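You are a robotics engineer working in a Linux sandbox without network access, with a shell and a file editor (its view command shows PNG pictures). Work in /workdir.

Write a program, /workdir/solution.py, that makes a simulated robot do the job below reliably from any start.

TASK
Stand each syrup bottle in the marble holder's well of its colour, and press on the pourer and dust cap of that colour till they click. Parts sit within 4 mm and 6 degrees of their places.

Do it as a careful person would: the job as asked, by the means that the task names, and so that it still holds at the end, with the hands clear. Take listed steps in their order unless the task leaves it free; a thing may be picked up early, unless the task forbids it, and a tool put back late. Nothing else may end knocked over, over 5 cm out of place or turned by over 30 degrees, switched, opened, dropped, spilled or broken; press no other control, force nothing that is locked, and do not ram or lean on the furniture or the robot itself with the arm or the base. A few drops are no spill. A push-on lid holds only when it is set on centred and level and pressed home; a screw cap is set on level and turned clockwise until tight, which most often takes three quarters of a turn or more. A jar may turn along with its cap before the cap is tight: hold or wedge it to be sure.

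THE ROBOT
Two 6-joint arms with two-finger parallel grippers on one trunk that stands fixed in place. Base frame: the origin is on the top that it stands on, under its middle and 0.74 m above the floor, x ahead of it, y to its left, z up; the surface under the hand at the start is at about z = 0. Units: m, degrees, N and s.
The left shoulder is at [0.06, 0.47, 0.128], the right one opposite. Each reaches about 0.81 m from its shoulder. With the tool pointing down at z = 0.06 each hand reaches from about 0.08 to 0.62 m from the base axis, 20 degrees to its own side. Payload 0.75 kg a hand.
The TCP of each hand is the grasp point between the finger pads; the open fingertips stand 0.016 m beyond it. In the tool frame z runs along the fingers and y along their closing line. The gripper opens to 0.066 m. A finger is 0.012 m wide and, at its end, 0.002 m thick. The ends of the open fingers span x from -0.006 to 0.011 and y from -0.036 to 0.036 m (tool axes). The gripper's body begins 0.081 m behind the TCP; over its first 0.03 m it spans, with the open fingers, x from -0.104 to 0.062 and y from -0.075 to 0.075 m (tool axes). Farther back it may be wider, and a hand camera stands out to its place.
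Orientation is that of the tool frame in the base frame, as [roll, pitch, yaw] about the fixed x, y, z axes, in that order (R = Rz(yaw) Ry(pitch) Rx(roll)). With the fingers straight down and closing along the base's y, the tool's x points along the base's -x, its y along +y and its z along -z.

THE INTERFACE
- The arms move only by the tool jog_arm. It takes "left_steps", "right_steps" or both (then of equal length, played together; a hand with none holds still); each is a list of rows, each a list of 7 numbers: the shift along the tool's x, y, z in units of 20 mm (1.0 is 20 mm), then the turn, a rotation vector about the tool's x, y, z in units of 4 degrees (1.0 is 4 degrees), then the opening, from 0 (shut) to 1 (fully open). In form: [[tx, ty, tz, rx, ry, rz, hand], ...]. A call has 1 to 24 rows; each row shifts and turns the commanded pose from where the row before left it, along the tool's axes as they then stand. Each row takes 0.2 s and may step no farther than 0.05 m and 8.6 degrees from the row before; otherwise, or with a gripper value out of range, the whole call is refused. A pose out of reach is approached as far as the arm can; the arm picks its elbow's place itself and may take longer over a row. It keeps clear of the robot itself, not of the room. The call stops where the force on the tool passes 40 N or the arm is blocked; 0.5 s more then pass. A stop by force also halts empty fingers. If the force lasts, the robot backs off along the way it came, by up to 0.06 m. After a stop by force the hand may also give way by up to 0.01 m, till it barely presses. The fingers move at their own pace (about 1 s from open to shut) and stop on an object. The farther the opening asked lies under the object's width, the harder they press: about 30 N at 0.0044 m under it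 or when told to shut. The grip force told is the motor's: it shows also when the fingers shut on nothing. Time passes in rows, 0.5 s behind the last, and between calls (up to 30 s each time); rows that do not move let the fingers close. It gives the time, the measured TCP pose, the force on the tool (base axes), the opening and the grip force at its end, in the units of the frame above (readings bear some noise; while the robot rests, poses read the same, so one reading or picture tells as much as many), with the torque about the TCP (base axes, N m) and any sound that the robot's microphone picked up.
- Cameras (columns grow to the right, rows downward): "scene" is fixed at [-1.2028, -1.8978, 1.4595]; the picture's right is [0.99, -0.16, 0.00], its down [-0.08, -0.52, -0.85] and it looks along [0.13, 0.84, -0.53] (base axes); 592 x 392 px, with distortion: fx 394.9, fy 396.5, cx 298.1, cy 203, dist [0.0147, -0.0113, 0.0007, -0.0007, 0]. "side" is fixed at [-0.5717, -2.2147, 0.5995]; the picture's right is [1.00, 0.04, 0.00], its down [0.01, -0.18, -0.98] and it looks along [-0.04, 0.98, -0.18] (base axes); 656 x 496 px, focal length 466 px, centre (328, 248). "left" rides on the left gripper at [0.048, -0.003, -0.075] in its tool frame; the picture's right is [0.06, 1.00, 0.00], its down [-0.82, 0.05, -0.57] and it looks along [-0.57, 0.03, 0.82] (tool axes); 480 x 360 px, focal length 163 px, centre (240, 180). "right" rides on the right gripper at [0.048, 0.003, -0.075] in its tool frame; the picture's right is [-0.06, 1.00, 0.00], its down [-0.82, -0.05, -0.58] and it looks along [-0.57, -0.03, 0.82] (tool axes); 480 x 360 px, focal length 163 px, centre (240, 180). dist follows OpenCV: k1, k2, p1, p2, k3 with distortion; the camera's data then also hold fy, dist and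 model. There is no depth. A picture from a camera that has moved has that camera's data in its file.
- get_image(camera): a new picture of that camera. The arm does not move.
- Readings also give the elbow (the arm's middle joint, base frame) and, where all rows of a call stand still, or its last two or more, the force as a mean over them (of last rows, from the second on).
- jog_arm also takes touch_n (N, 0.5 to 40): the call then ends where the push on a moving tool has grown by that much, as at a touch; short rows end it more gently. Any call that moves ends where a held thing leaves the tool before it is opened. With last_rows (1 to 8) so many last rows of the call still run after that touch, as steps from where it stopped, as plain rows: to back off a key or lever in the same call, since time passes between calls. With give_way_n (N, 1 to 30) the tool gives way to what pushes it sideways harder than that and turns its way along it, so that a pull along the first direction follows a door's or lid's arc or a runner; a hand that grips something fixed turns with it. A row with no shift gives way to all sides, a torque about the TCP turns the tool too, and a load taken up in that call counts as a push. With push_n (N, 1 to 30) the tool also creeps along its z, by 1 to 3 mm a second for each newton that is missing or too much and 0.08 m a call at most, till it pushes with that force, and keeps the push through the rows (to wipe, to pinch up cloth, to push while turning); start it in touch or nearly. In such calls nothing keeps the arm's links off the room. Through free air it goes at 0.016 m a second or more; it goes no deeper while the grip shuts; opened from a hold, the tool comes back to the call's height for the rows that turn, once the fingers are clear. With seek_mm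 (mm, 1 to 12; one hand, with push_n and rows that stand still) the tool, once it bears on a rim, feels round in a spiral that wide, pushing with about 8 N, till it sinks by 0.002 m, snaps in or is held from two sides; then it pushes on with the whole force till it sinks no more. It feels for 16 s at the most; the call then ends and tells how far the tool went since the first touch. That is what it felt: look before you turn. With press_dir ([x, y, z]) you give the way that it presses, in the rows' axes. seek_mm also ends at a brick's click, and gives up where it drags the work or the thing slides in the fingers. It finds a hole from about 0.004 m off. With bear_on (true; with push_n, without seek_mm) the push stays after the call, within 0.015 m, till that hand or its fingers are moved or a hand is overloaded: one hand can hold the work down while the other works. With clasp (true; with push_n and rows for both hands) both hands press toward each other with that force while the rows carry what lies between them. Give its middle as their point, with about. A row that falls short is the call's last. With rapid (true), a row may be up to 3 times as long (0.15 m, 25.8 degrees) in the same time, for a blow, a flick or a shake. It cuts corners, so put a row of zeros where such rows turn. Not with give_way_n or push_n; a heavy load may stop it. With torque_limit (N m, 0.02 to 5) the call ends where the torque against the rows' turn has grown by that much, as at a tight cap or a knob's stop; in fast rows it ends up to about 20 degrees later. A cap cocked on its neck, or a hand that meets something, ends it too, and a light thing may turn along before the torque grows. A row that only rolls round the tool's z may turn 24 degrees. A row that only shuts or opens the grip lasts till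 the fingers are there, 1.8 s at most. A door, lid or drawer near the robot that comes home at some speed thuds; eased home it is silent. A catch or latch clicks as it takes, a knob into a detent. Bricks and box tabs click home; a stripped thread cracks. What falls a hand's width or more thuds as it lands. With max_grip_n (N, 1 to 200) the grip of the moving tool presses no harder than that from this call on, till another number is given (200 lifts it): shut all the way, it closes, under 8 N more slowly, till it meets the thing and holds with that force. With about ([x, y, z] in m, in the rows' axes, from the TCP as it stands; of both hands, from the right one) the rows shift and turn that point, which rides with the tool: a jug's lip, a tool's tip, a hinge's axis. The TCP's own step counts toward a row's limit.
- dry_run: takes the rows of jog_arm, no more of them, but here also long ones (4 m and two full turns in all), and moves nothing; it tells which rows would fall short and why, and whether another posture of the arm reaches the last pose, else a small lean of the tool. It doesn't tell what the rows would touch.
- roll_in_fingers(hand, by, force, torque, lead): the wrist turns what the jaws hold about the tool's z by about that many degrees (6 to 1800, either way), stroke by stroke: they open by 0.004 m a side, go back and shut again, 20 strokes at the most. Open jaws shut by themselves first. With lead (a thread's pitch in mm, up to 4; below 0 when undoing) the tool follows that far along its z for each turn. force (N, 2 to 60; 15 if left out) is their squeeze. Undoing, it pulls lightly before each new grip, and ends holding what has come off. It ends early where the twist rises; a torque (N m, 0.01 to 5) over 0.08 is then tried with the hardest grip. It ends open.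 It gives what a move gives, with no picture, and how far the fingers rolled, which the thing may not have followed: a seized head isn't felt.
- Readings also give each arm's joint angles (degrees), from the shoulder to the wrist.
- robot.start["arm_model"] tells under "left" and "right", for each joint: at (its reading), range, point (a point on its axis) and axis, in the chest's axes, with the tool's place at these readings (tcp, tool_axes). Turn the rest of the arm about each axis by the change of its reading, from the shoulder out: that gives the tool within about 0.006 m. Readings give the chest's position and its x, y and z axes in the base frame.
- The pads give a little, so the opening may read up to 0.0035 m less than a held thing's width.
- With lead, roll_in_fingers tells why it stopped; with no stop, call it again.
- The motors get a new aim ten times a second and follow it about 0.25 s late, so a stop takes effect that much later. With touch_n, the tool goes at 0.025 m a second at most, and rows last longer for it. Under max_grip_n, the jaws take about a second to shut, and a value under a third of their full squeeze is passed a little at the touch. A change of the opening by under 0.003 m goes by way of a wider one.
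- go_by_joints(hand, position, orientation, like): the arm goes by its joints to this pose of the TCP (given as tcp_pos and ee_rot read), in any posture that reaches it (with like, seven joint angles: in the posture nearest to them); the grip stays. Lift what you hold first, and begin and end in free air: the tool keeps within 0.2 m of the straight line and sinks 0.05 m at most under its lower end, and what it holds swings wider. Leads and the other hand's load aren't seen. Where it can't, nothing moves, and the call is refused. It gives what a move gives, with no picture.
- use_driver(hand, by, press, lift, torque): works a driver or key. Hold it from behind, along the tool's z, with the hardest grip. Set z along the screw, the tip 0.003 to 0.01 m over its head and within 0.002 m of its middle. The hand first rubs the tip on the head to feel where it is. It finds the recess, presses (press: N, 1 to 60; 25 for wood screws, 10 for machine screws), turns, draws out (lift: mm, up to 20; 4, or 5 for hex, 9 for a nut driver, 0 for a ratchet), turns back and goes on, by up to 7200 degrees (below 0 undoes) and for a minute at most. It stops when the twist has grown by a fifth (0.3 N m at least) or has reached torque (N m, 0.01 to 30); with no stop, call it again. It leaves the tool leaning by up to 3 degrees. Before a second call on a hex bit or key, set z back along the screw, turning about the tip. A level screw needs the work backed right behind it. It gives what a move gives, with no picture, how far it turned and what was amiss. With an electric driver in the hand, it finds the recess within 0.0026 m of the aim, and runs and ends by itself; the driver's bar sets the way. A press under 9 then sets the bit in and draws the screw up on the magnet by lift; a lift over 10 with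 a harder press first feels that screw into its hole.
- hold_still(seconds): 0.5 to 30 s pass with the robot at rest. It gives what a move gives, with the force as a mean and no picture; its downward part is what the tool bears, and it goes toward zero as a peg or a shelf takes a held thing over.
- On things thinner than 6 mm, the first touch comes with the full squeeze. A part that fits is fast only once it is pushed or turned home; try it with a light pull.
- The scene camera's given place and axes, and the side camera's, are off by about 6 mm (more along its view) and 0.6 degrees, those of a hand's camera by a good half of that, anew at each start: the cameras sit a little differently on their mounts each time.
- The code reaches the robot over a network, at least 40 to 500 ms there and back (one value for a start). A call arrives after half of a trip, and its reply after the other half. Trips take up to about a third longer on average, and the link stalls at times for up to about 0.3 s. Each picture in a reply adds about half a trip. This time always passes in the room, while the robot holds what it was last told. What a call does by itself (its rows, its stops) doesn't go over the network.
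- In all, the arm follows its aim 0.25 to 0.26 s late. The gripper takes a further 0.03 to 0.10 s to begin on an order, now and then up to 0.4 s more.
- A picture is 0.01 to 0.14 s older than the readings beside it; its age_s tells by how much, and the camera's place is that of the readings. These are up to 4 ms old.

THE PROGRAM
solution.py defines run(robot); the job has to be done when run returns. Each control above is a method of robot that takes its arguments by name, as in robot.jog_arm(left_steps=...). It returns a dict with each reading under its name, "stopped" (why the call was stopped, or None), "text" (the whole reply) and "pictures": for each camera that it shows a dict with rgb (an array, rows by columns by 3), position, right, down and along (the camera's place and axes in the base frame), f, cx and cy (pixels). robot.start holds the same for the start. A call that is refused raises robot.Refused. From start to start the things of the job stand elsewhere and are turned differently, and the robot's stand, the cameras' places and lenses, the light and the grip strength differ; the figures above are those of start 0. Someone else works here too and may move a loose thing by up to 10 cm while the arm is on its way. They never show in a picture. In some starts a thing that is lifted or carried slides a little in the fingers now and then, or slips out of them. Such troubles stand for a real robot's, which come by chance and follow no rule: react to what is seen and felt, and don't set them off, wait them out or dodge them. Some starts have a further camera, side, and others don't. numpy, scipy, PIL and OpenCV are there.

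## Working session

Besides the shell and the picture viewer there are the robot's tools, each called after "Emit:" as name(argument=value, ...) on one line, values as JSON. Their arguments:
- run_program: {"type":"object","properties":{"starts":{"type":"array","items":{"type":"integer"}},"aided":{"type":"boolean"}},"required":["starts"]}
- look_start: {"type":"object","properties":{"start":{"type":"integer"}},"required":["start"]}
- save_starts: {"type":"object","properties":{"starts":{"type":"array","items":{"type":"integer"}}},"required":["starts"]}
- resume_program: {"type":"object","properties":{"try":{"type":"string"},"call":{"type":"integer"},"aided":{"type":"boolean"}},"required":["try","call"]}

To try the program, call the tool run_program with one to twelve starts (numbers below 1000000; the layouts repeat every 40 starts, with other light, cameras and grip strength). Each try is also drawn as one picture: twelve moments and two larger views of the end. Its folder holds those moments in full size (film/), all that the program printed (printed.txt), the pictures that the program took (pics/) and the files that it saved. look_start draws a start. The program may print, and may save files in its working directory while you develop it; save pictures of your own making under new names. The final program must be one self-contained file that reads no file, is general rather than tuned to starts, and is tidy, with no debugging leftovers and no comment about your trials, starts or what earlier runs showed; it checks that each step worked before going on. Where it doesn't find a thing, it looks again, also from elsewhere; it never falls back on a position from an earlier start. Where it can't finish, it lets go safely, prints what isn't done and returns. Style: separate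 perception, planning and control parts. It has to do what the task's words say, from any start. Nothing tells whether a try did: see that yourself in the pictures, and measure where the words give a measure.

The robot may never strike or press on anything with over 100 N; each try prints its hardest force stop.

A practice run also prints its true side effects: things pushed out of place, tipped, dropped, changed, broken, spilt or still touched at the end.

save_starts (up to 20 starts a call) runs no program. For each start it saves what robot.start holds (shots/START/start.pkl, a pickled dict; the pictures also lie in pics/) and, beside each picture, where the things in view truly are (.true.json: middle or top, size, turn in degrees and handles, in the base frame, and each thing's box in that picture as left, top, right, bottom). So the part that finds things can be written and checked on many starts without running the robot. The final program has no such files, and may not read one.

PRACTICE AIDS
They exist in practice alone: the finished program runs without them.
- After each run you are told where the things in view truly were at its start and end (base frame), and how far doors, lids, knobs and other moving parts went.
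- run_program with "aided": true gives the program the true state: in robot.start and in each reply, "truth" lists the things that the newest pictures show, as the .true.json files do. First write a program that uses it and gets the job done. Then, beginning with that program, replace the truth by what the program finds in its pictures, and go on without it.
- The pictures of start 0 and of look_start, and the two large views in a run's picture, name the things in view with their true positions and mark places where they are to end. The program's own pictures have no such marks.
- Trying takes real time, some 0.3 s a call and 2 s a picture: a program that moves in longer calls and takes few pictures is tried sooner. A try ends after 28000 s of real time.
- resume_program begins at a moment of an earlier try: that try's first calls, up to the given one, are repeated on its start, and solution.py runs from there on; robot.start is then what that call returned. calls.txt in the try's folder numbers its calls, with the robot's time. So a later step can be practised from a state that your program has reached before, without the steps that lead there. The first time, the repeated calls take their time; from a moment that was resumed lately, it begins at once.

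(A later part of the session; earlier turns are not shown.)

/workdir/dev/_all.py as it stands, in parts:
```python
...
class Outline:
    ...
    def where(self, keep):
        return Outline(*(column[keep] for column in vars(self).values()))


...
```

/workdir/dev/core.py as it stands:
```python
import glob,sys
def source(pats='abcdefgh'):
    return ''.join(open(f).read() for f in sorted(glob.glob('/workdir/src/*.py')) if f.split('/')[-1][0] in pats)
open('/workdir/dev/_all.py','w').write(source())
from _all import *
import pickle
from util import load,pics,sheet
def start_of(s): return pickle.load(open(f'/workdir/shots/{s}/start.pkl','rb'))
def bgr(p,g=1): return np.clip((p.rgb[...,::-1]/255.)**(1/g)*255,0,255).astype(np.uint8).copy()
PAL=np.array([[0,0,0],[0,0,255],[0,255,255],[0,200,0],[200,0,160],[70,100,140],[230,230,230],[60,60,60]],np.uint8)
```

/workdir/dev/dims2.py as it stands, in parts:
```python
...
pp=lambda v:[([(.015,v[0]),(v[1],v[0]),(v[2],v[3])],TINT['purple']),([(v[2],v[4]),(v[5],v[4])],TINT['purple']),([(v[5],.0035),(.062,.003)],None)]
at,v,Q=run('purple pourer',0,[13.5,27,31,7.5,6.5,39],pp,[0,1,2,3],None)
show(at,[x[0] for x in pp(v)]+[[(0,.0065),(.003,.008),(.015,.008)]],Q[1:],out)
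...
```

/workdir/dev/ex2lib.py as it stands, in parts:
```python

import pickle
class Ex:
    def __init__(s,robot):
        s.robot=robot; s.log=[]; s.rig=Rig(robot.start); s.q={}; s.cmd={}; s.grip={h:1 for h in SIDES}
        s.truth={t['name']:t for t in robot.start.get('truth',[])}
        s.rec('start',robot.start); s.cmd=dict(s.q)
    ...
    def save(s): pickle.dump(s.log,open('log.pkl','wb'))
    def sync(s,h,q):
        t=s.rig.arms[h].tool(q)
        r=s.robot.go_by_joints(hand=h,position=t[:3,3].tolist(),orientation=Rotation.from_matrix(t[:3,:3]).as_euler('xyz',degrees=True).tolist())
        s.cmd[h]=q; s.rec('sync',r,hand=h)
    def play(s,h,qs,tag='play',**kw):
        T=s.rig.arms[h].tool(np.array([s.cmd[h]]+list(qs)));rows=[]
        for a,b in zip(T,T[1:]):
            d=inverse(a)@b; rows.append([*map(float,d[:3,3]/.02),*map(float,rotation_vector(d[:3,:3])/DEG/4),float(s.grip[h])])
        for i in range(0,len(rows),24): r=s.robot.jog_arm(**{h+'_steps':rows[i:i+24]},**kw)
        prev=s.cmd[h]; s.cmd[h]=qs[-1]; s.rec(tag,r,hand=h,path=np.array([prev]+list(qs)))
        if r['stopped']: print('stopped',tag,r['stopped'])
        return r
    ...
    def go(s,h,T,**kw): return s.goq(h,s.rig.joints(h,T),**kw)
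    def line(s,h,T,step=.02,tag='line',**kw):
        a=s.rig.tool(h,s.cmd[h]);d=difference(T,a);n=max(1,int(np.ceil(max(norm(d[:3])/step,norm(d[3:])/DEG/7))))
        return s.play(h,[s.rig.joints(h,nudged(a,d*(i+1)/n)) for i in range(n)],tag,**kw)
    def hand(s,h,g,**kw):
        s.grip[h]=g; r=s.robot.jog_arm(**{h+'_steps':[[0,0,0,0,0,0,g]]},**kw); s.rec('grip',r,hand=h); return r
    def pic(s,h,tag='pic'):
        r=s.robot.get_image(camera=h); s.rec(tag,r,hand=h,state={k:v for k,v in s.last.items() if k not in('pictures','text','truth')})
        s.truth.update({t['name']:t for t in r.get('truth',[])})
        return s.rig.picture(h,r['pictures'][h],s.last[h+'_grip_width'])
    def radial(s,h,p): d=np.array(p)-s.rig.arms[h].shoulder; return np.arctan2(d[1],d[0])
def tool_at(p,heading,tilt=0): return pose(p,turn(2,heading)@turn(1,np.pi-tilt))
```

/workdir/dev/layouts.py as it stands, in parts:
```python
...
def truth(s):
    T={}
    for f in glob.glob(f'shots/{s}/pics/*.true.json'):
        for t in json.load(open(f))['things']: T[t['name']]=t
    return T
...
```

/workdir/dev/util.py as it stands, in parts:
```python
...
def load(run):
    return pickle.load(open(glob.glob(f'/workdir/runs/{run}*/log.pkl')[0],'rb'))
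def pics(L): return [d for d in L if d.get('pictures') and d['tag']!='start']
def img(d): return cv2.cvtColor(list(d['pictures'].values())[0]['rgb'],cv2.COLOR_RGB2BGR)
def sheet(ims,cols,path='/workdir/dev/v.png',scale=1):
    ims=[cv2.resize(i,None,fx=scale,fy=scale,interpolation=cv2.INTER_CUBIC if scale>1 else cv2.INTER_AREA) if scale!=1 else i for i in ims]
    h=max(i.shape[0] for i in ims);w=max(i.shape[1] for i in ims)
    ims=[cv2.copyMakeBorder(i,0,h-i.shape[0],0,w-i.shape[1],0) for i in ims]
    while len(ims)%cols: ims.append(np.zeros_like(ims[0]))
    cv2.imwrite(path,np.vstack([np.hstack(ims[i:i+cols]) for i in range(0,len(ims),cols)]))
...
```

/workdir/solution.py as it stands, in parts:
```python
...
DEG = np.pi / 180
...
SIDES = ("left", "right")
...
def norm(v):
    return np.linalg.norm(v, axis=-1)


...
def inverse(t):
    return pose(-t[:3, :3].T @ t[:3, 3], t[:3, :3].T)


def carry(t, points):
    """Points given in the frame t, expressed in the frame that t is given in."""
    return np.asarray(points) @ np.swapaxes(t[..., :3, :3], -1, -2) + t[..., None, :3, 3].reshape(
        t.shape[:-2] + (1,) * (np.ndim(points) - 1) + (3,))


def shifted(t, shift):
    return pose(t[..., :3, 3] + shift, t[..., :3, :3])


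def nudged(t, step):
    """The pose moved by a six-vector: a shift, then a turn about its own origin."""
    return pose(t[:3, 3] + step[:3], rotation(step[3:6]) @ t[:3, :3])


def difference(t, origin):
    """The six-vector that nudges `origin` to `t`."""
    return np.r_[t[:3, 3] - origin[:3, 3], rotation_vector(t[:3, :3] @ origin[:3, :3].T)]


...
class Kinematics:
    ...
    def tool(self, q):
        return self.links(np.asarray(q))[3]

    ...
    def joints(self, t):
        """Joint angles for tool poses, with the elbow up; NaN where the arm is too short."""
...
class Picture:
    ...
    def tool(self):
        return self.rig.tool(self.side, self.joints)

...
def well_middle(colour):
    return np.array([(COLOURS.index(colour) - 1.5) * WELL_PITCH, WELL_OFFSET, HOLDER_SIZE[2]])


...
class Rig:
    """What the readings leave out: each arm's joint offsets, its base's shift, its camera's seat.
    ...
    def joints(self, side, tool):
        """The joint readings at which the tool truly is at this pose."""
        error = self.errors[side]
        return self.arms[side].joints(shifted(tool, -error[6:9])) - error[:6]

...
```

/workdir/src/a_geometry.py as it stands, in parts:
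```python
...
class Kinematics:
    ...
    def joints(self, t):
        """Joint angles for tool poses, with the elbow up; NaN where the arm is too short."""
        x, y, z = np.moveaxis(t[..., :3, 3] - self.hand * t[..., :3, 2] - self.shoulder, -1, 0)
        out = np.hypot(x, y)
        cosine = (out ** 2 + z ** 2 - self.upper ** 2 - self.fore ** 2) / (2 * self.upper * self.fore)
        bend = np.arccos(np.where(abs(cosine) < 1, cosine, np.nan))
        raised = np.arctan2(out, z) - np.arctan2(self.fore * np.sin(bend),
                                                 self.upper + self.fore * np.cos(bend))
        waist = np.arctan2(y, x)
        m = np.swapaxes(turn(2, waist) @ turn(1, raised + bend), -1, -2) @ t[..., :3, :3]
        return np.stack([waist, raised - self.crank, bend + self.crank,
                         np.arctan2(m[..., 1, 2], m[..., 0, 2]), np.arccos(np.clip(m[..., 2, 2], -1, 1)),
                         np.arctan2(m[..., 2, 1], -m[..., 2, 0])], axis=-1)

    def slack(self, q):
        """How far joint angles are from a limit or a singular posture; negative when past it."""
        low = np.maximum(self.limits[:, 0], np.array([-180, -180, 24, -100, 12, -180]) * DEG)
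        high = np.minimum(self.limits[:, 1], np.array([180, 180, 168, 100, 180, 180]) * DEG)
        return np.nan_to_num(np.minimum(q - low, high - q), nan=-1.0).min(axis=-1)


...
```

```bash
cd /workdir; python - <<'E'
import re
s=open('src/a_geometry.py').read()
old=s[s.index("        return np.stack([waist, raised - self.crank"):s.index("    def slack")]
new='''        way = np.where(m[..., 0, 2] < 0, -1, 1)
        return np.stack([waist, raised - self.crank, bend + self.crank,
                         np.arctan2(way * m[..., 1, 2], way * m[..., 0, 2]),
                         way * np.arccos(np.clip(m[..., 2, 2], -1, 1)),
                         np.arctan2(way * m[..., 2, 1], -way * m[..., 2, 0])], axis=-1)

'''
s=s.replace(old,new)
s=s.replace("np.array([-180, -180, 24, -100, 12, -180])","np.array([-180, -180, 24, -100, -180, -180])")
open('src/a_geometry.py','w').write(s)
E
cd dev; sed -i 's/,\[0,1,2,3\],None)/,[0,1,2,3],None)/' dims2.py; python dims2.py; cat ../start0/pics/000_right.json; python -c "
import json
d=json.load(open('/workdir/shots/3/pics/000_scene.true.json'))
for k,v in d.items():
    if k!='things': print(k,v)
for t in d['things']: print(t)
"
```

```text
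purple pourer [13.01 27.51 30.04  7.11  6.47 38.62] [ 491.98 -383.65   -3.89] [ 494.61 -383.55    0.  ] 0.473383781385587 160 251
green dust cap [ 7.67 24.45  7.62  5.25] [ 287.46 -177.07   24.06] [ 289.61 -177.55   26.  ] 0.37127402714624325 150 219
[481.31 328.75   1.11] [482.61 329.45   0.  ] 58 140
{"position": [0.2639, -0.164, 0.3489], "right": [0.054, 0.9984, -0.0144], "down": [0.8246, -0.0365, 0.5644], "along": [0.5631, -0.0424, -0.8253], "f": 163.1, "cx": 240.0, "cy": 180.0, "age_s": 0.024}time_s 0.0
{'name': 'marble bottle holder', 'centre': [0.289, 0.063, 0.021], 'size': [0.32, 0.1, 0.042], 'yaw': -91.0, 'tilt': 0, 'foot_top_z': [0.0, 0.042], 'box': [429, 201, 453, 240]}
{'name': 'blood orange syrup bottle', 'centre': [0.273, 0.464, 0.063], 'size': [0.048, 0.048, 0.125], 'yaw': -33.0, 'tilt': 0, 'foot_top_z': [0.0, 0.125], 'box': [422, 170, 431, 186]}
{'name': 'lemon syrup bottle', 'centre': [0.132, 0.156, 0.063], 'size': [0.048, 0.048, 0.125], 'yaw': 116.0, 'tilt': 0, 'foot_top_z': [0.0, 0.125], 'box': [412, 196, 422, 214]}
{'name': 'mint syrup bottle', 'centre': [0.487, 0.33, 0.063], 'size': [0.048, 0.048, 0.125], 'yaw': 144.0, 'tilt': 0, 'foot_top_z': [0.0, 0.125], 'box': [457, 181, 469, 199]}
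{'name': 'blackcurrant syrup bottle', 'centre': [0.24, 0.333, 0.063], 'size': [0.048, 0.048, 0.125], 'yaw': -9.0, 'tilt': 0, 'foot_top_z': [0.0, 0.125], 'box': [422, 181, 432, 197]}
{'name': 'red pourer', 'centre': [0.361, -0.483, 0.031], 'size': [0.027, 0.027, 0.062], 'yaw': -69.0, 'tilt': 0, 'foot_top_z': [0.0, 0.062], 'box': [488, 288, 495, 297]}
{'name': 'red dust cap', 'centre': [0.289, -0.301, 0.04], 'size': [0.016, 0.016, 0.027], 'yaw': 90.0, 'tilt': 0, 'foot_top_z': [0.026, 0.053]}
{'name': 'yellow pourer', 'centre': [0.133, -0.205, 0.031], 'size': [0.027, 0.027, 0.062], 'yaw': -130.0, 'tilt': 0, 'foot_top_z': [0.0, 0.062], 'box': [429, 246, 434, 254]}
{'name': 'yellow dust cap', 'centre': [0.327, -0.264, 0.04], 'size': [0.016, 0.016, 0.027], 'yaw': 22.0, 'tilt': 0, 'foot_top_z': [0.026, 0.053]}
{'name': 'green pourer', 'centre': [0.411, 0.026, 0.031], 'size': [0.027, 0.027, 0.062], 'yaw': 173.0, 'tilt': 0, 'foot_top_z': [0.0, 0.062]}
{'name': 'green dust cap', 'centre': [0.294, -0.177, 0.04], 'size': [0.016, 0.016, 0.027], 'yaw': 120.0, 'tilt': 0, 'foot_top_z': [0.026, 0.053]}
{'name': 'purple pourer', 'centre': [0.499, -0.383, 0.031], 'size': [0.027, 0.027, 0.062], 'yaw': 107.0, 'tilt': 0, 'foot_top_z': [0.0, 0.062], 'box': [507, 273, 514, 282]}
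{'name': 'purple dust cap', 'centre': [0.289, -0.359, 0.04], 'size': [0.016, 0.016, 0.027], 'yaw': 90.0, 'tilt': 0, 'foot_top_z': [0.026, 0.053]}
{'name': 'pourer stand', 'centre': [0.319, -0.272, 0.013], 'size': [0.235, 0.12, 0.026], 'yaw': -90.0, 'tilt': 0, 'foot_top_z': [0.0, 0.026], 'box': [452, 244, 487, 280]}
{'name': 'syrup leaflet', 'centre': [0.578, -0.085, 0.133], 'size': [0.42, 0.193, 0.265], 'yaw': -92.0, 'tilt': 0, 'foot_top_z': [0.0, 0.265], 'box': [474, 185, 548, 269]}
```

View /workdir/dev/v.png

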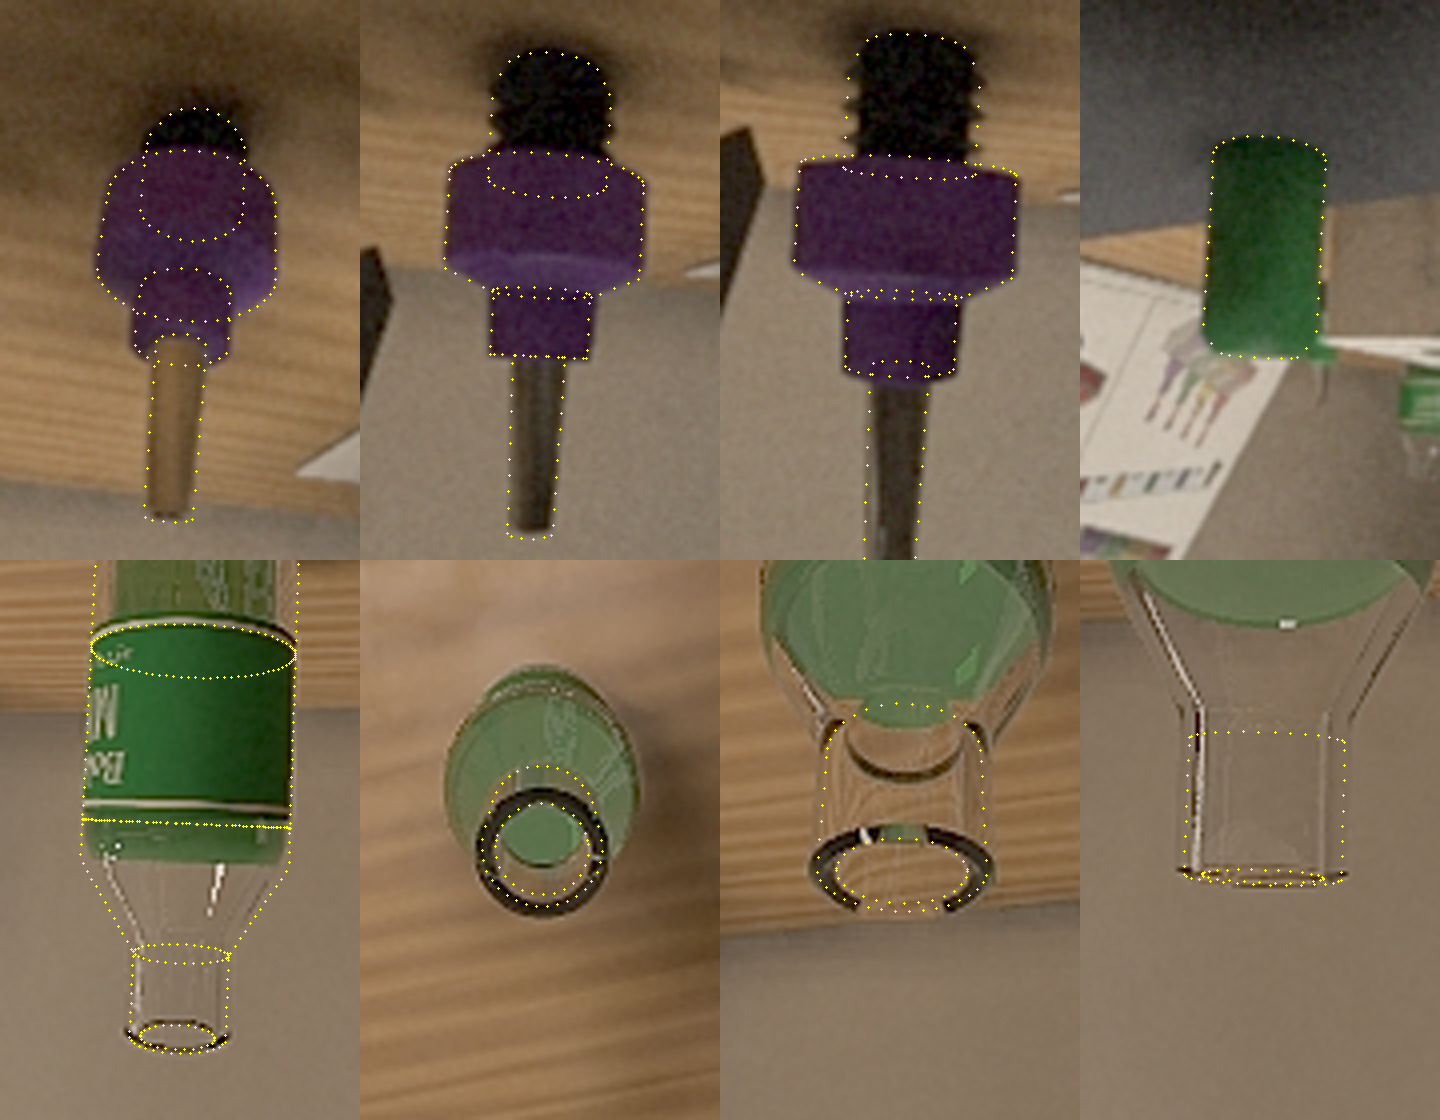

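```bash
cd /workdir/dev; python - <<'E'
from core import *
r=pickle.load(open('rig3.pkl','rb'))
open('rig3c.py','w').write("RIG3=%r\nHOLD3=%r\n"%({s:r.errors[s].round(6).tolist() for s in SIDES},r.holders[-1].round(5).tolist()))
E
cat > ex3lib.py <<'E'

class Ex3(Ex):
    def __init__(s,robot):
        super().__init__(robot)
        for h in SIDES: s.rig.errors[h][:]=RIG3[h]
        s.rig.holders=[np.array(HOLD3)]
        s.off=np.r_[HOLD3[0]-.289,HOLD3[1]-.063,0]
    def rec(s,tag,r,**kw):
        super().rec(tag,r,**kw); s.truth.update({t['name']:t for t in r.get('truth',[])})
    def at(s,h): return s.rig.tool(h,s.q[h])
    def where(s,name): return np.array(s.truth[name]['centre'])+s.off
    def say(s,tag,h,*names):
        r=s.last;T=s.at(h);c=s.rig.tool(h,s.cmd[h])
        print(tag,'tcp',(T[:3,3]*1000).round(1),'cmd-',((c-T)[:3,3]*1000).round(1),'F',r[h+'_wrist_force'],'w',r[h+'_grip_width'],r[h+'_finger_force'],*[((s.where(n)*1000).round().astype(int).tolist(),s.truth[n]['tilt']) for n in names],{k:v for k,v in r.items() if 'sound' in k or 'hear' in k} or '')
    def settle(s,h,T,n=3,up=.012):
        """Come down on T, correcting the command by the error; returns the bias"""
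        q=s.rig.joints(h,T);qa=s.rig.joints(h,shifted(T,[0,0,up]));bias=np.zeros(6)
        back=qa-q;back[0]=.7*DEG
        for i in range(n):
            s.play(h,[q+bias+back]*2+[q+bias+back*k for k in(.6,.3,.1,0)],tag='settle')
            e=q-s.q[h];
            if norm(s.at(h)[:2,3]-T[:2,3])<.0005 and abs(s.at(h)[2,3]-T[2,3])<.002:break
            bias=bias+e
        s.bias=bias;print('  settled',i,((s.at(h)-T)[:3,3]*1000).round(1))
    def bline(s,h,T,step=.01,tag='bline',**kw):
        a=s.rig.tool(h,s.cmd[h]-s.bias);d=difference(T,a);n=max(1,int(np.ceil(max(norm(d[:3])/step,norm(d[3:])/DEG/7))))
        return s.play(h,[s.rig.joints(h,nudged(a,d*(i+1)/n))+s.bias for i in range(n)],tag,**kw)
    def pick(s,h,name,z,tilt,deep,yaw=0):
        c=s.where(name);c[2]=z;a=s.radial(h,c)+yaw;R=tool_at(c,a,tilt);T=shifted(R,R[:3,:3]@[-.003,0,-deep])
        s.go(h,shifted(T,[0,0,.12]));s.line(h,shifted(T,[0,0,.06]));s.pic(h,name)
        s.settle(h,shifted(T,[0,0,.035]));s.bline(h,T);s.say('at',h,name)
        s.hand(h,0);s.say('shut',h,name);s.pic(h,'held')
        s.line(h,shifted(T,[0,0,.09]));s.pic(h,'held');s.say('up',h,name)
        return inverse(s.at(h))@np.r_[s.where(name),1]
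    def over(s,h,p,tilt,held,yaw=0):
        R=tool_at(p,s.radial(h,p)+yaw,tilt);return shifted(R,-R[:3,:3]@held[:3])
E
cat > e4.py <<'E'
def run(robot):
    x=Ex3(robot)
    try:
        for h in SIDES: x.sync(h,x.rig.joints(h,tool_at([.33,.4 if h=='left' else -.4,.3],0)))
        h='left'
        for name,col,tilt in(('lemon syrup bottle','yellow',0),('mint syrup bottle','green',30*DEG)):
            held=x.pick(h,name,.114,tilt,-.007 if tilt==0 else 0);print('held',held[:3]*1000)
            w=carry(x.rig.holder,well_middle(col))
            x.go(h,x.over(h,w+[0,0,.0625+.04],tilt,held));x.pic(h,'carried');x.say('over',h,name)
            x.settle(h,x.over(h,w+[0,0,.0625+.008],tilt,held));x.pic(h,'over');x.say('settled',h,name);print('well',w*1000)
            for dz in(0,-.008,-.016,-.024,-.032,-.040):
                x.bline(h,x.over(h,w+[0,0,.0625+dz],tilt,held),step=.004);x.say(dz,h,name)
            print(x.last['text'][-400:])
            x.pic(h,'in');x.hand(h,.6);x.say('open',h,name);x.line(h,shifted(x.at(h),[0,0,.05]));x.hand(h,1);x.pic(h,'seated');x.say('left',h,name)
        x.go(h,tool_at([.3,.4,.3],0))
    finally: x.save()
E
cd ..; cat src/a_*.py src/b_*.py dev/ex2lib.py dev/rig3c.py dev/ex3lib.py dev/e4.py > solution.py
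```

```text
(no output)
```

Emit:
run_program(starts=[3], aided=true)

```text
start 3: the program ran to its end; ended at 87 s after 59 calls; force stops 0; side effects: none; picture: runs/008_start3/film.png
truly, at the start (base frame, m): marble bottle holder middle [0.289, 0.063, 0.021], turned -91.0 degrees; blood orange syrup bottle middle [0.273, 0.464, 0.063], turned -33.0 degrees; lemon syrup bottle middle [0.132, 0.156, 0.063], turned 116.0 degrees; mint syrup bottle middle [0.487, 0.33, 0.063], turned 144.0 degrees; blackcurrant syrup bottle middle [0.24, 0.333, 0.063], turned -9.0 degrees; red pourer middle [0.361, -0.483, 0.031], turned -69.0 degrees; red dust cap middle [0.289, -0.301, 0.04], turned 90.0 degrees; yellow pourer middle [0.133, -0.205, 0.031], turned -130.0 degrees; yellow dust cap middle [0.327, -0.264, 0.04], turned 22.0 degrees; green pourer middle [0.411, 0.026, 0.031], turned 173.0 degrees; green dust cap middle [0.294, -0.177, 0.04], turned 120.0 degrees; purple pourer middle [0.499, -0.383, 0.031], turned 107.0 degrees; purple dust cap middle [0.289, -0.359, 0.04], turned 90.0 degrees; pourer stand middle [0.319, -0.272, 0.013], turned -90.0 degrees; syrup leaflet middle [0.578, -0.085, 0.133], turned -92.0 degrees
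truly, at the end (base frame, m): marble bottle holder middle [0.289, 0.063, 0.021], turned -91.0 degrees; blood orange syrup bottle middle [0.273, 0.464, 0.063], turned -33.0 degrees; lemon syrup bottle middle [0.302, 0.1, 0.077], turned 129.0 degrees; mint syrup bottle middle [0.299, 0.024, 0.077], turned 99.0 degrees; blackcurrant syrup bottle middle [0.24, 0.333, 0.063], turned -9.0 degrees; red pourer middle [0.361, -0.483, 0.031], turned -69.0 degrees; red dust cap middle [0.289, -0.301, 0.04], turned 90.0 degrees; yellow pourer middle [0.133, -0.205, 0.031], turned -130.0 degrees; yellow dust cap middle [0.327, -0.264, 0.04], turned 22.0 degrees; green pourer middle [0.411, 0.026, 0.031], turned 173.0 degrees; green dust cap middle [0.294, -0.177, 0.04], turned 120.0 degrees; purple pourer middle [0.499, -0.383, 0.031], turned 107.0 degrees; purple dust cap middle [0.289, -0.359, 0.04], turned 90.0 degrees; pourer stand middle [0.319, -0.272, 0.013], turned -90.0 degrees; syrup leaflet middle [0.578, -0.085, 0.133], turned -92.0 degrees
rist_force: [1.0, 0.7, 1.5]
right_moment: [-0.01, 0.02, -0.06]
right_grip_width: 0.066
right_finger_force: 0.1
right_joint angles: [13.6, -13.5, 0.0, 91.5, 2.5, 100.9, 19.3]
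right_elbow: [0.0482, -0.473, 0.434]
left joints allow a turn about the tool's z of: [170.0, -170.0]
chest position: [-0.0, 0.0001, 0.1279]
chest axes: [[1.0, 0.0, 0.0001], [0.0, 1.0, 0.0], [-0.0001, 0.0, 1.0]]
open tcp [298.2  97.3 135. ] cmd- [-2.4 -1.6 -3.1] F [-0.6, 1.3, -1.5] w 0.04 0.1 ([298, 99, 77], 0) 
left tcp [297.1  98.6 171.5] cmd- [ 1.1 -1.3 13.5] F [0.0, -1.0, -1.3] w 0.066 0.0 ([298, 99, 77], 0) 
  settled 2 [ 0.6  1.5 -1.1]
at tcp [484.9 328.5 120.4] cmd- [ 0.9 -3.2  2.9] F [1.1, -0.5, 2.2] w 0.066 0.1 ([483, 329, 63], 0) 
shut tcp [484.3 327.5 118.7] cmd- [ 1.5 -2.2  4.6] F [-0.6, 1.3, 1.4] w 0.0271 33.0 ([483, 329, 63], 0) 
up tcp [481.9 328.8 181.9] cmd- [ 3.1 -0.2 23.6] F [0.9, 0.2, -5.9] w 0.0251 34.0 ([479, 331, 124], 1) 
held [29.66723608  1.42779047 49.90227556]
over tcp [294.4  28.4 188.4] cmd- [-0.4 -5.5 14.1] F [-3.1, 5.7, -4.5] w 0.0249 32.8 ([294, 30, 130], 1) 
  settled 2 [ 0.4 -0.3 -2.4]
settled tcp [294.4  22.7 168.2] cmd- [-2.2 -2.7 16.8] F [2.4, -4.5, -1.3] w 0.0249 33.1 ([295, 23, 110], 3) 
well [294.93137097  24.26008901  42.        ]
0 tcp [292.9  22.9 162. ] cmd- [-1.  -2.8 17.4] F [2.3, -3.2, -2.0] w 0.0249 33.3 ([294, 23, 104], 3) 
-0.008 tcp [293.5  23.  157.4] cmd- [-1.5 -3.1 14. ] F [2.7, -2.3, -1.5] w 0.0249 33.0 ([294, 24, 99], 1) 
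-0.016 tcp [293.2  23.1 153.6] cmd- [-1.  -3.4  9.7] F [1.2, 0.2, -0.7] w 0.0249 32.8 ([294, 24, 95], 2) 
-0.024 tcp [293.4  23.3 147.2] cmd- [-1.1 -3.9  8.2] F [0.5, 0.0, -0.6] w 0.0249 33.1 ([294, 24, 89], 2) 
-0.032 tcp [293.3  22.8 139.3] cmd- [-0.9 -3.6  8.1] F [0.1, 0.1, 0.1] w 0.0249 33.5 ([294, 24, 81], 2) 
-0.04 tcp [293.8  21.9 135.1] cmd- [-1.3 -2.9  4.2] F [0.2, 0.8, 2.5] w 0.0249 33.1 ([294, 23, 77], 1) 
, 0.4, 174.8]
right_wrist_force: [0.3, 0.3, -0.2]
right_moment: [0.0, -0.01, -0.02]
right_grip_width: 0.066
right_finger_force: 0.1
right_joint angles: [13.5, -13.7, 0.0, 91.5, 2.5, 100.9, 19.2]
right_elbow: [0.0469, -0.4729, 0.4339]
left joints allow a turn about the tool's z of: [170.0, -170.0]
chest position: [-0.0, 0.0001, 0.1279]
chest axes: [[1.0, 0.0, 0.0], [0.0, 1.0, 0.0], [0.0, 0.0, 1.0]]
open tcp [294.6  21.2 134.6] cmd- [-2.  -2.3  4.7] F [0.8, 0.8, 2.6] w 0.0398 0.1 ([295, 23, 77], 0) 
left tcp [292.5  23.9 163.7] cmd- [ 2.1 -2.7 20.9] F [1.3, -1.8, -2.2] w 0.0658 0.0 ([295, 23, 77], 0)
```

```bash
cd /workdir; head -16 runs/008_start3/printed.txt; cd dev; cat > sh.py <<'E'
import sys
from core import *
L=load(sys.argv[1]);P=pics(L);idx=eval(sys.argv[2]) if len(sys.argv)>2 else range(len(P))
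out=[]
for i in idx:
    d=P[i];a=np.clip((img(d)/255.)**(1/1.3)*255,0,255).astype(np.uint8)[20:300,100:380].copy();cv2.putText(a,f"{i} {d['tag'][:14]}",(3,14),0,.5,(255,255,255));out.append(a)
sheet(out,4,scale=1.3)
E
python sh.py 008
```

```text
  settled 2 [-1.7  0.2 -2.8]
at tcp [126.5 151.9 109.3] cmd- [ 0.2 -1.2  1.9] F [-0.8, 0.3, 2.0] w 0.066 0.1 ([128, 155, 63], 0) 
shut tcp [127.7 152.5 108.8] cmd- [-1.  -1.8  2.4] F [0.9, -0.5, 5.0] w 0.0348 32.6 ([128, 155, 63], 1) 
up tcp [127.2 155.7 182.7] cmd- [ 1.  -3.2 14.3] F [-0.7, -1.3, -5.0] w 0.0242 33.3 ([127, 160, 126], 2) 
held [ 2.56752555  0.33976698 56.84432662]
over tcp [294.8 100.9 190.7] cmd- [ 2.6 -3.  10.7] F [-3.6, 5.4, -5.1] w 0.0242 33.4 ([294, 104, 133], 1) 
  settled 2 [ 0.6  0.3 -3.2]
settled tcp [298.   98.2 166.2] cmd- [-2.1 -1.3 10.5] F [1.2, -2.5, -0.6] w 0.0242 33.1 ([298, 101, 108], 0) 
well [296.28513853 100.24803091  42.        ]
0 tcp [297.7  98.1 158.2] cmd- [-2.4 -1.7 13.6] F [3.1, -4.5, -1.8] w 0.0242 33.4 ([297, 101, 100], 0) 
-0.008 tcp [297.5  98.  152.2] cmd- [-2.1 -1.7 11.7] F [2.5, -2.8, -1.1] w 0.0242 33.0 ([298, 101, 94], 1) 
-0.016 tcp [297.4  98.6 145. ] cmd- [-1.9 -2.5 10.9] F [1.4, -2.4, -0.7] w 0.0242 33.4 ([297, 101, 87], 1) 
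-0.024 tcp [297.1  98.8 138.7] cmd- [-1.5 -2.8  9.1] F [1.1, -1.6, -1.6] w 0.0242 33.2 ([297, 101, 80], 1) 
-0.032 tcp [298.   96.8 135. ] cmd- [-2.3 -1.   4.8] F [3.6, -3.0, 7.2] w 0.0242 33.2 ([298, 99, 77], 0) 
-0.04 tcp [298.4  96.6 134.9] cmd- [-2.6 -0.9 -3. ] F [2.2, -0.7, 13.5] w 0.0242 32.9 ([298, 99, 77], 0) 
, 174.7]Traceback (most recent call last):
  File "/workdir/dev/sh.py", line 6, in <module>
    d=P[i];a=np.clip((img(d)/255.)**(1/1.3)*255,0,255).astype(np.uint8)[20:300,100:380].copy();cv2.putText(a,f"{i} {d['tag'][:14]}",(3,14),0,.5,(255,255,255));out.append(a)
                      ^^^
NameError: name 'img' is not defined
```

View /workdir/dev/v.png

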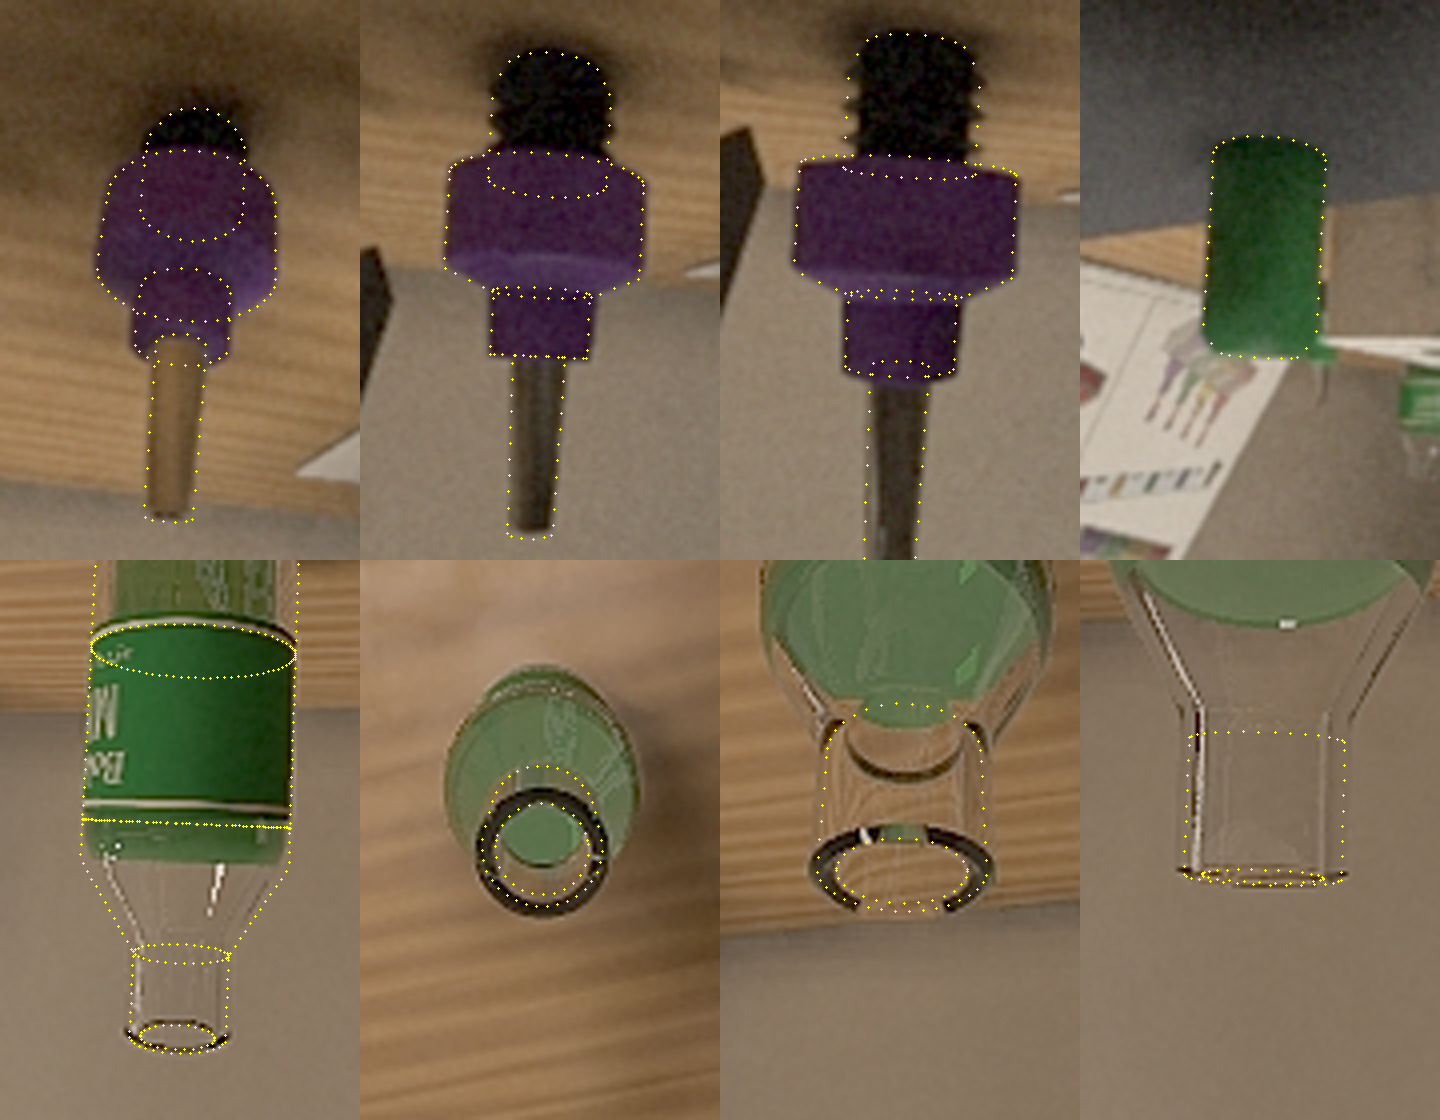

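```bash
cd /workdir/dev; sed -i 's/from util import load,pics,sheet/from util import load,pics,sheet,img/' core.py; python sh.py 008 "[1,2,4,6,8,9,11,13]"
```

```text
(no output)
```

View /workdir/dev/v.png

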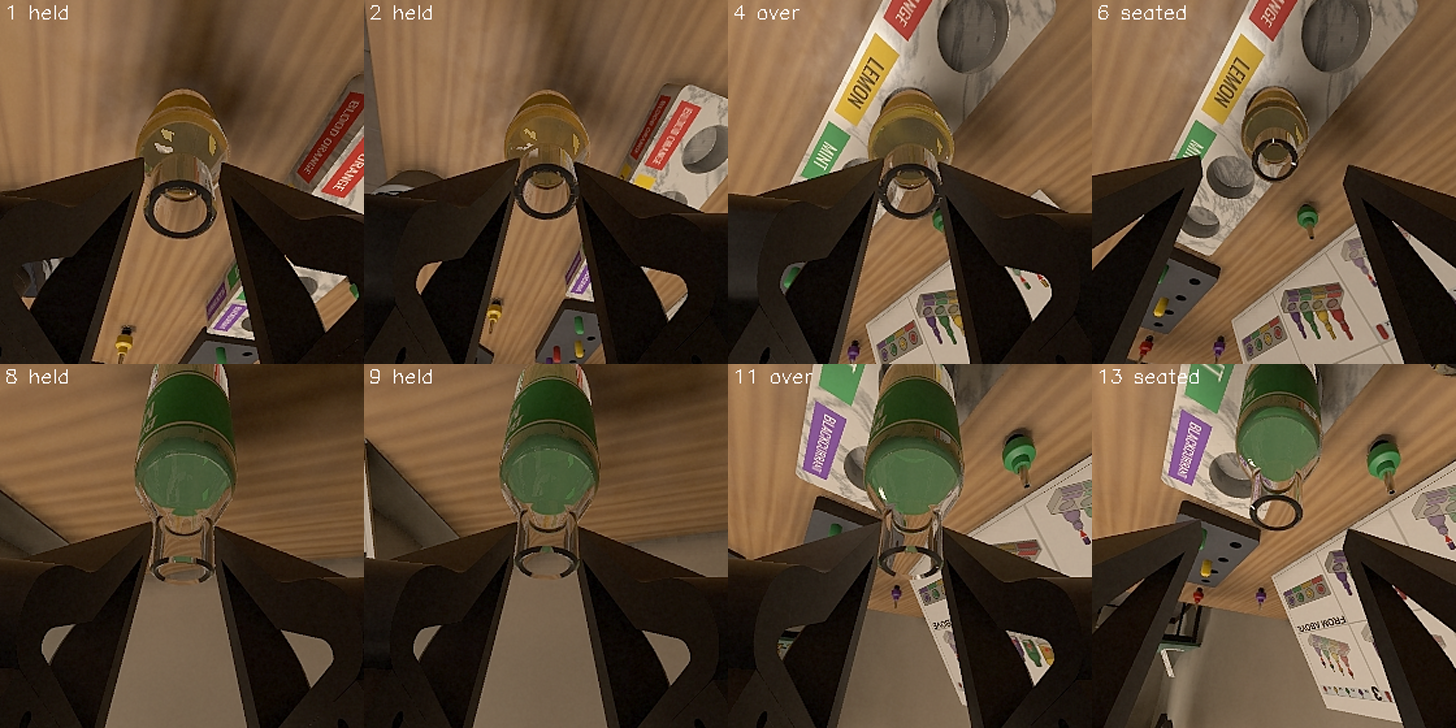

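```bash
cd /workdir; tail -3 runs/008_start3/calls.txt; python - <<'E'
s=open('dev/ex2lib.py').read()
s=s.replace("s.rig=Rig(robot.start);","s.rig=Rig(robot.start if 'arm_model' in robot.start else pickle.load(open(START,'rb')));")
s=s.replace("import pickle","import pickle\nSTART='/workdir/shots/3/start.pkl'")
open('dev/ex2lib.py','w').write(s)
s=open('dev/ex3lib.py').read()
s=s.replace("s.go(h,shifted(T,[0,0,.12]));","s.go(h,shifted(T,[0,0,.15]));").replace("s.line(h,shifted(T,[0,0,.09]));","s.line(h,shifted(T,[0,0,.16]));")
open('dev/ex3lib.py','w').write(s)
E
cat > dev/e5.py <<'E'
def run(robot):
    x=Ex3(robot)
    try:
        for h in SIDES: x.sync(h,x.rig.joints(h,tool_at([.33,.4 if h=='left' else -.4,.3],0)))
        h='right';tilt=35*DEG
        for col,b in(('yellow','lemon syrup bottle'),):
          for name,z,top,half,dzs in((col+' pourer',.023,.139,.031,(0,-.006,-.012,-.018,-.024,-.03,-.036)),(col+' dust cap',.042,.186,.0135,(0,-.008,-.016,-.024,-.03,-.036,-.042))):
            x.pic(h)
            held=x.pick(h,name,z,tilt,.009);print('held',held[:3]*1000)
            w=x.where(b);w[2]=top+half
            x.go(h,x.over(h,w+[0,0,.05],tilt,held));x.pic(h,'carried')
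            x.settle(h,x.over(h,w+[0,0,.008],tilt,held));x.pic(h,'over');x.say('settled',h,name,b)
            for dz in dzs:
                r=x.bline(h,x.over(h,w+[0,0,dz],tilt,held),step=.003);x.say(dz,h,name,b)
                extra=[l for l in r['text'].split('\n') if not l.startswith(('left','right','chest','t:'))]
                if extra:print([l[:150] for l in extra])
            x.pic(h,'in');x.bline(h,x.over(h,w+[0,0,dz+.012],tilt,held));x.hand(h,.7);x.say('open',h,name,b);x.line(h,shifted(x.at(h),[0,0,.07]));x.hand(h,1);x.pic(h,'seated');x.say('left',h,name,b)
            x.go(h,tool_at([.3,-.25,.25],0))
    finally: x.save()
E
cat src/a_*.py src/b_*.py dev/ex2lib.py dev/rig3c.py dev/ex3lib.py dev/e5.py > solution.py
```

```text
57 82.6 s jog_arm
58 82.9 s get_image
59 86.7 s jog_arm
```

Emit:
resume_program(try="008_start3", call=59, aided=true)

```text
start 3: the program crashed; ended at 87 s after 0 calls; force stops 0; side effects: none; picture: runs/009_start3/film.png
truly, at the start (base frame, m): marble bottle holder middle [0.289, 0.063, 0.021], turned -91.0 degrees; blood orange syrup bottle middle [0.273, 0.464, 0.063], turned -33.0 degrees; lemon syrup bottle middle [0.132, 0.156, 0.063], turned 116.0 degrees; mint syrup bottle middle [0.487, 0.33, 0.063], turned 144.0 degrees; blackcurrant syrup bottle middle [0.24, 0.333, 0.063], turned -9.0 degrees; red pourer middle [0.361, -0.483, 0.031], turned -69.0 degrees; red dust cap middle [0.289, -0.301, 0.04], turned 90.0 degrees; yellow pourer middle [0.133, -0.205, 0.031], turned -130.0 degrees; yellow dust cap middle [0.327, -0.264, 0.04], turned 22.0 degrees; green pourer middle [0.411, 0.026, 0.031], turned 173.0 degrees; green dust cap middle [0.294, -0.177, 0.04], turned 120.0 degrees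; purple pourer middle [0.499, -0.383, 0.031], turned 107.0 degrees; purple dust cap middle [0.289, -0.359, 0.04], turned 90.0 degrees; pourer stand middle [0.319, -0.272, 0.013], turned -90.0 degrees; syrup leaflet middle [0.578, -0.085, 0.133], turned -92.0 degrees
truly, at the end (base frame, m): marble bottle holder middle [0.289, 0.063, 0.021], turned -91.0 degrees; blood orange syrup bottle middle [0.273, 0.464, 0.063], turned -33.0 degrees; lemon syrup bottle middle [0.302, 0.1, 0.077], turned 129.0 degrees; mint syrup bottle middle [0.299, 0.024, 0.077], turned 99.0 degrees; blackcurrant syrup bottle middle [0.24, 0.333, 0.063], turned -9.0 degrees; red pourer middle [0.361, -0.483, 0.031], turned -69.0 degrees; red dust cap middle [0.289, -0.301, 0.04], turned 90.0 degrees; yellow pourer middle [0.133, -0.205, 0.031], turned -130.0 degrees; yellow dust cap middle [0.327, -0.264, 0.04], turned 22.0 degrees; green pourer middle [0.411, 0.026, 0.031], turned 173.0 degrees; green dust cap middle [0.294, -0.177, 0.04], turned 120.0 degrees; purple pourer middle [0.499, -0.383, 0.031], turned 107.0 degrees; purple dust cap middle [0.289, -0.359, 0.04], turned 90.0 degrees; pourer stand middle [0.319, -0.272, 0.013], turned -90.0 degrees; syrup leaflet middle [0.578, -0.085, 0.133], turned -92.0 degrees
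Traceback (most recent call last):
  File "solution.py", line 636, in run
    x=Ex3(robot)
  File "solution.py", line 602, in __init__
    super().__init__(robot)
    ~~~~~~~~~~~~~~~~^^^^^^^
  File "solution.py", line 559, in __init__
    s.robot=robot; s.log=[]; s.rig=Rig(robot.start if 'arm_model' in robot.start else pickle.load(open(START,'rb'))); s.q={}; s.cmd={}; s.grip={h:1 for h in SIDES}
                                   ~~~^^^^^^^^^^^^^^^^^^^^^^^^^^^^^^^^^^^^^^^^^^^^^^^^^^^^^^^^^^^^^^^^^^^^^^^^^^^^^^
  File "solution.py", line 486, in __init__
    self.seats[side] = inverse(tool) @ self.read_camera(start["pictures"][side])
                                                        ~~~~~~~~~~~~~~~~~^^^^^^
KeyError: 'left'
```

```bash
cd /workdir; sed -i "s/if 'arm_model' in robot.start else/if robot.start['t']==0 else/" dev/ex2lib.py; cat src/a_*.py src/b_*.py dev/ex2lib.py dev/rig3c.py dev/ex3lib.py dev/e5.py > solution.py
```

```text
(no output)
```

Emit:
resume_program(try="008_start3", call=59, aided=true)

```text
start 3: the program ran to its end; ended at 181 s after 65 calls; force stops 0; side effects: none; picture: runs/010_start3/film.png
truly, at the start (base frame, m): marble bottle holder middle [0.289, 0.063, 0.021], turned -91.0 degrees; blood orange syrup bottle middle [0.273, 0.464, 0.063], turned -33.0 degrees; lemon syrup bottle middle [0.132, 0.156, 0.063], turned 116.0 degrees; mint syrup bottle middle [0.487, 0.33, 0.063], turned 144.0 degrees; blackcurrant syrup bottle middle [0.24, 0.333, 0.063], turned -9.0 degrees; red pourer middle [0.361, -0.483, 0.031], turned -69.0 degrees; red dust cap middle [0.289, -0.301, 0.04], turned 90.0 degrees; yellow pourer middle [0.133, -0.205, 0.031], turned -130.0 degrees; yellow dust cap middle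 [0.327, -0.264, 0.04], turned 22.0 degrees; green pourer middle [0.411, 0.026, 0.031], turned 173.0 degrees; green dust cap middle [0.294, -0.177, 0.04], turned 120.0 degrees; purple pourer middle [0.499, -0.383, 0.031], turned 107.0 degrees; purple dust cap middle [0.289, -0.359, 0.04], turned 90.0 degrees; pourer stand middle [0.319, -0.272, 0.013], turned -90.0 degrees; syrup leaflet middle [0.578, -0.085, 0.133], turned -92.0 degrees
truly, at the end (base frame, m): marble bottle holder middle [0.289, 0.063, 0.021], turned -91.0 degrees; blood orange syrup bottle middle [0.273, 0.464, 0.063], turned -33.0 degrees; lemon syrup bottle middle [0.302, 0.1, 0.077], turned 129.0 degrees; mint syrup bottle middle [0.299, 0.024, 0.077], turned 99.0 degrees; blackcurrant syrup bottle middle [0.24, 0.333, 0.063], turned -9.0 degrees; red pourer middle [0.361, -0.483, 0.031], turned -69.0 degrees; red dust cap middle [0.289, -0.301, 0.04], turned 90.0 degrees; yellow pourer middle [0.302, 0.1, 0.154], turned -138.0 degrees; yellow dust cap middle [0.302, 0.1, 0.178], turned 39.0 degrees; green pourer middle [0.411, 0.026, 0.031], turned 173.0 degrees; green dust cap middle [0.294, -0.177, 0.04], turned 120.0 degrees; purple pourer middle [0.499, -0.383, 0.031], turned 107.0 degrees; purple dust cap middle [0.289, -0.359, 0.04], turned 90.0 degrees; pourer stand middle [0.319, -0.272, 0.013], turned -90.0 degrees; syrup leaflet middle [0.578, -0.085, 0.133], turned -92.0 degrees
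33.0 ([298, 99, 163], 0) ([298, 99, 77], 0) 
-0.018 tcp [296.5  96.8 160.4] cmd- [ 1.9 -1.  16.8] F [1.0, 6.3, 2.0] w 0.0253 33.7 ([298, 99, 160], 0) ([298, 99, 77], 0) 
-0.024 tcp [296.7  96.9 155.7] cmd- [ 1.8 -0.8 15.5] F [3.5, 7.2, 4.0] w 0.0253 33.0 ([298, 99, 155], 1) ([298, 100, 77], 0) 
-0.03 tcp [296.8  97.1 154.9] cmd- [ 1.8 -0.9 10.4] F [1.7, 5.7, 6.1] w 0.0253 32.6 ([298, 100, 154], 1) ([298, 100, 77], 0) {'heard': 'snap'}
['heard: snap']
-0.036 tcp [297.1  98.2 154.9] cmd- [ 1.6 -1.7  4.3] F [1.2, 4.3, 7.6] w 0.0253 33.1 ([299, 101, 154], 0) ([298, 100, 77], 1) 
open tcp [296.   93.6 154. ] cmd- [ 2.5  2.4 17.2] F [-2.1, -3.5, -1.9] w 0.0462 0.1 ([298, 99, 154], 0) ([298, 99, 77], 0) 
left tcp [295.6  90.5 207.2] cmd- [ 0.4  3.1 16.8] F [-2.1, -6.0, -3.0] w 0.066 0.1 ([298, 99, 154], 0) ([298, 99, 77], 0) 
  settled 2 [ 0.7 -0.6 -1.1]
at tcp [ 321.4 -265.1   51.9] cmd- [ 1.5 -1.1  1.7] F [2.0, 1.3, 2.3] w 0.066 0.1 ([323, -265, 40], 0) 
shut tcp [ 322.7 -267.3   51.1] cmd- [0.3 1.1 2.5] F [1.0, 0.4, 3.5] w 0.0139 33.2 ([323, -269, 40], 0) 
up tcp [ 318.3 -270.1  196.2] cmd- [ 2.1  3.9 14.9] F [-1.1, 0.2, -3.2] w 0.0139 33.1 ([317, -272, 185], 2) 
held [ 7.98386028 -0.08705173  8.17356854]
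  settled 2 [ 1.   0.4 -0.4]
settled tcp [299.2 101.5 218.4] cmd- [ 1.2 -3.7 23.7] F [4.9, 11.5, 3.2] w 0.0139 32.7 ([297, 99, 205], 0) ([298, 99, 77], 0) 
0 tcp [299.5 100.5 211. ] cmd- [ 0.1 -2.7 23.4] F [5.0, 10.7, 2.3] w 0.0139 33.0 ([298, 98, 198], 0) ([298, 99, 77], 0) 
-0.008 tcp [299.5 100.7 202. ] cmd- [ 0.2 -2.6 24.5] F [4.4, 10.5, 1.9] w 0.0139 33.2 ([298, 98, 189], 1) ([298, 99, 77], 0) 
-0.016 tcp [299.5 100.5 195.5] cmd- [ 0.4 -2.1 22.9] F [4.0, 11.1, 3.0] w 0.0139 32.8 ([298, 98, 182], 0) ([298, 99, 77], 0) 
-0.024 tcp [299.4 101.  191. ] cmd- [ 0.6 -2.3 19.5] F [3.8, 10.3, 3.4] w 0.0139 33.0 ([298, 98, 178], 0) ([298, 99, 77], 0) 
-0.03 tcp [299.4 101.1 191. ] cmd- [ 0.6 -2.3 13.5] F [3.5, 8.8, 5.0] w 0.0139 33.6 ([298, 98, 178], 1) ([298, 99, 77], 0) 
-0.036 tcp [299.4 101.5 190.9] cmd- [ 0.7 -2.4  7.6] F [1.8, 6.4, 6.7] w 0.0139 33.0 ([298, 99, 178], 1) ([298, 99, 77], 0) 
-0.042 tcp [299.6 101.9 190.8] cmd- [ 0.6 -2.6  1.7] F [1.9, 4.9, 9.4] w 0.0139 33.0 ([298, 99, 178], 2) ([298, 99, 77], 0) 
open tcp [297.7  96.7 190.3] cmd- [ 2.3  2.2 14.2] F [-2.4, -4.5, -1.0] w 0.0458 0.0 ([298, 99, 178], 0) ([298, 99, 77], 0) 
left tcp [298.   94.7 247.4] cmd- [-0.3  1.9 12.9] F [-4.0, -9.1, -4.4] w 0.0658 0.1 ([298, 99, 178], 0) ([298, 99, 77], 0)
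```

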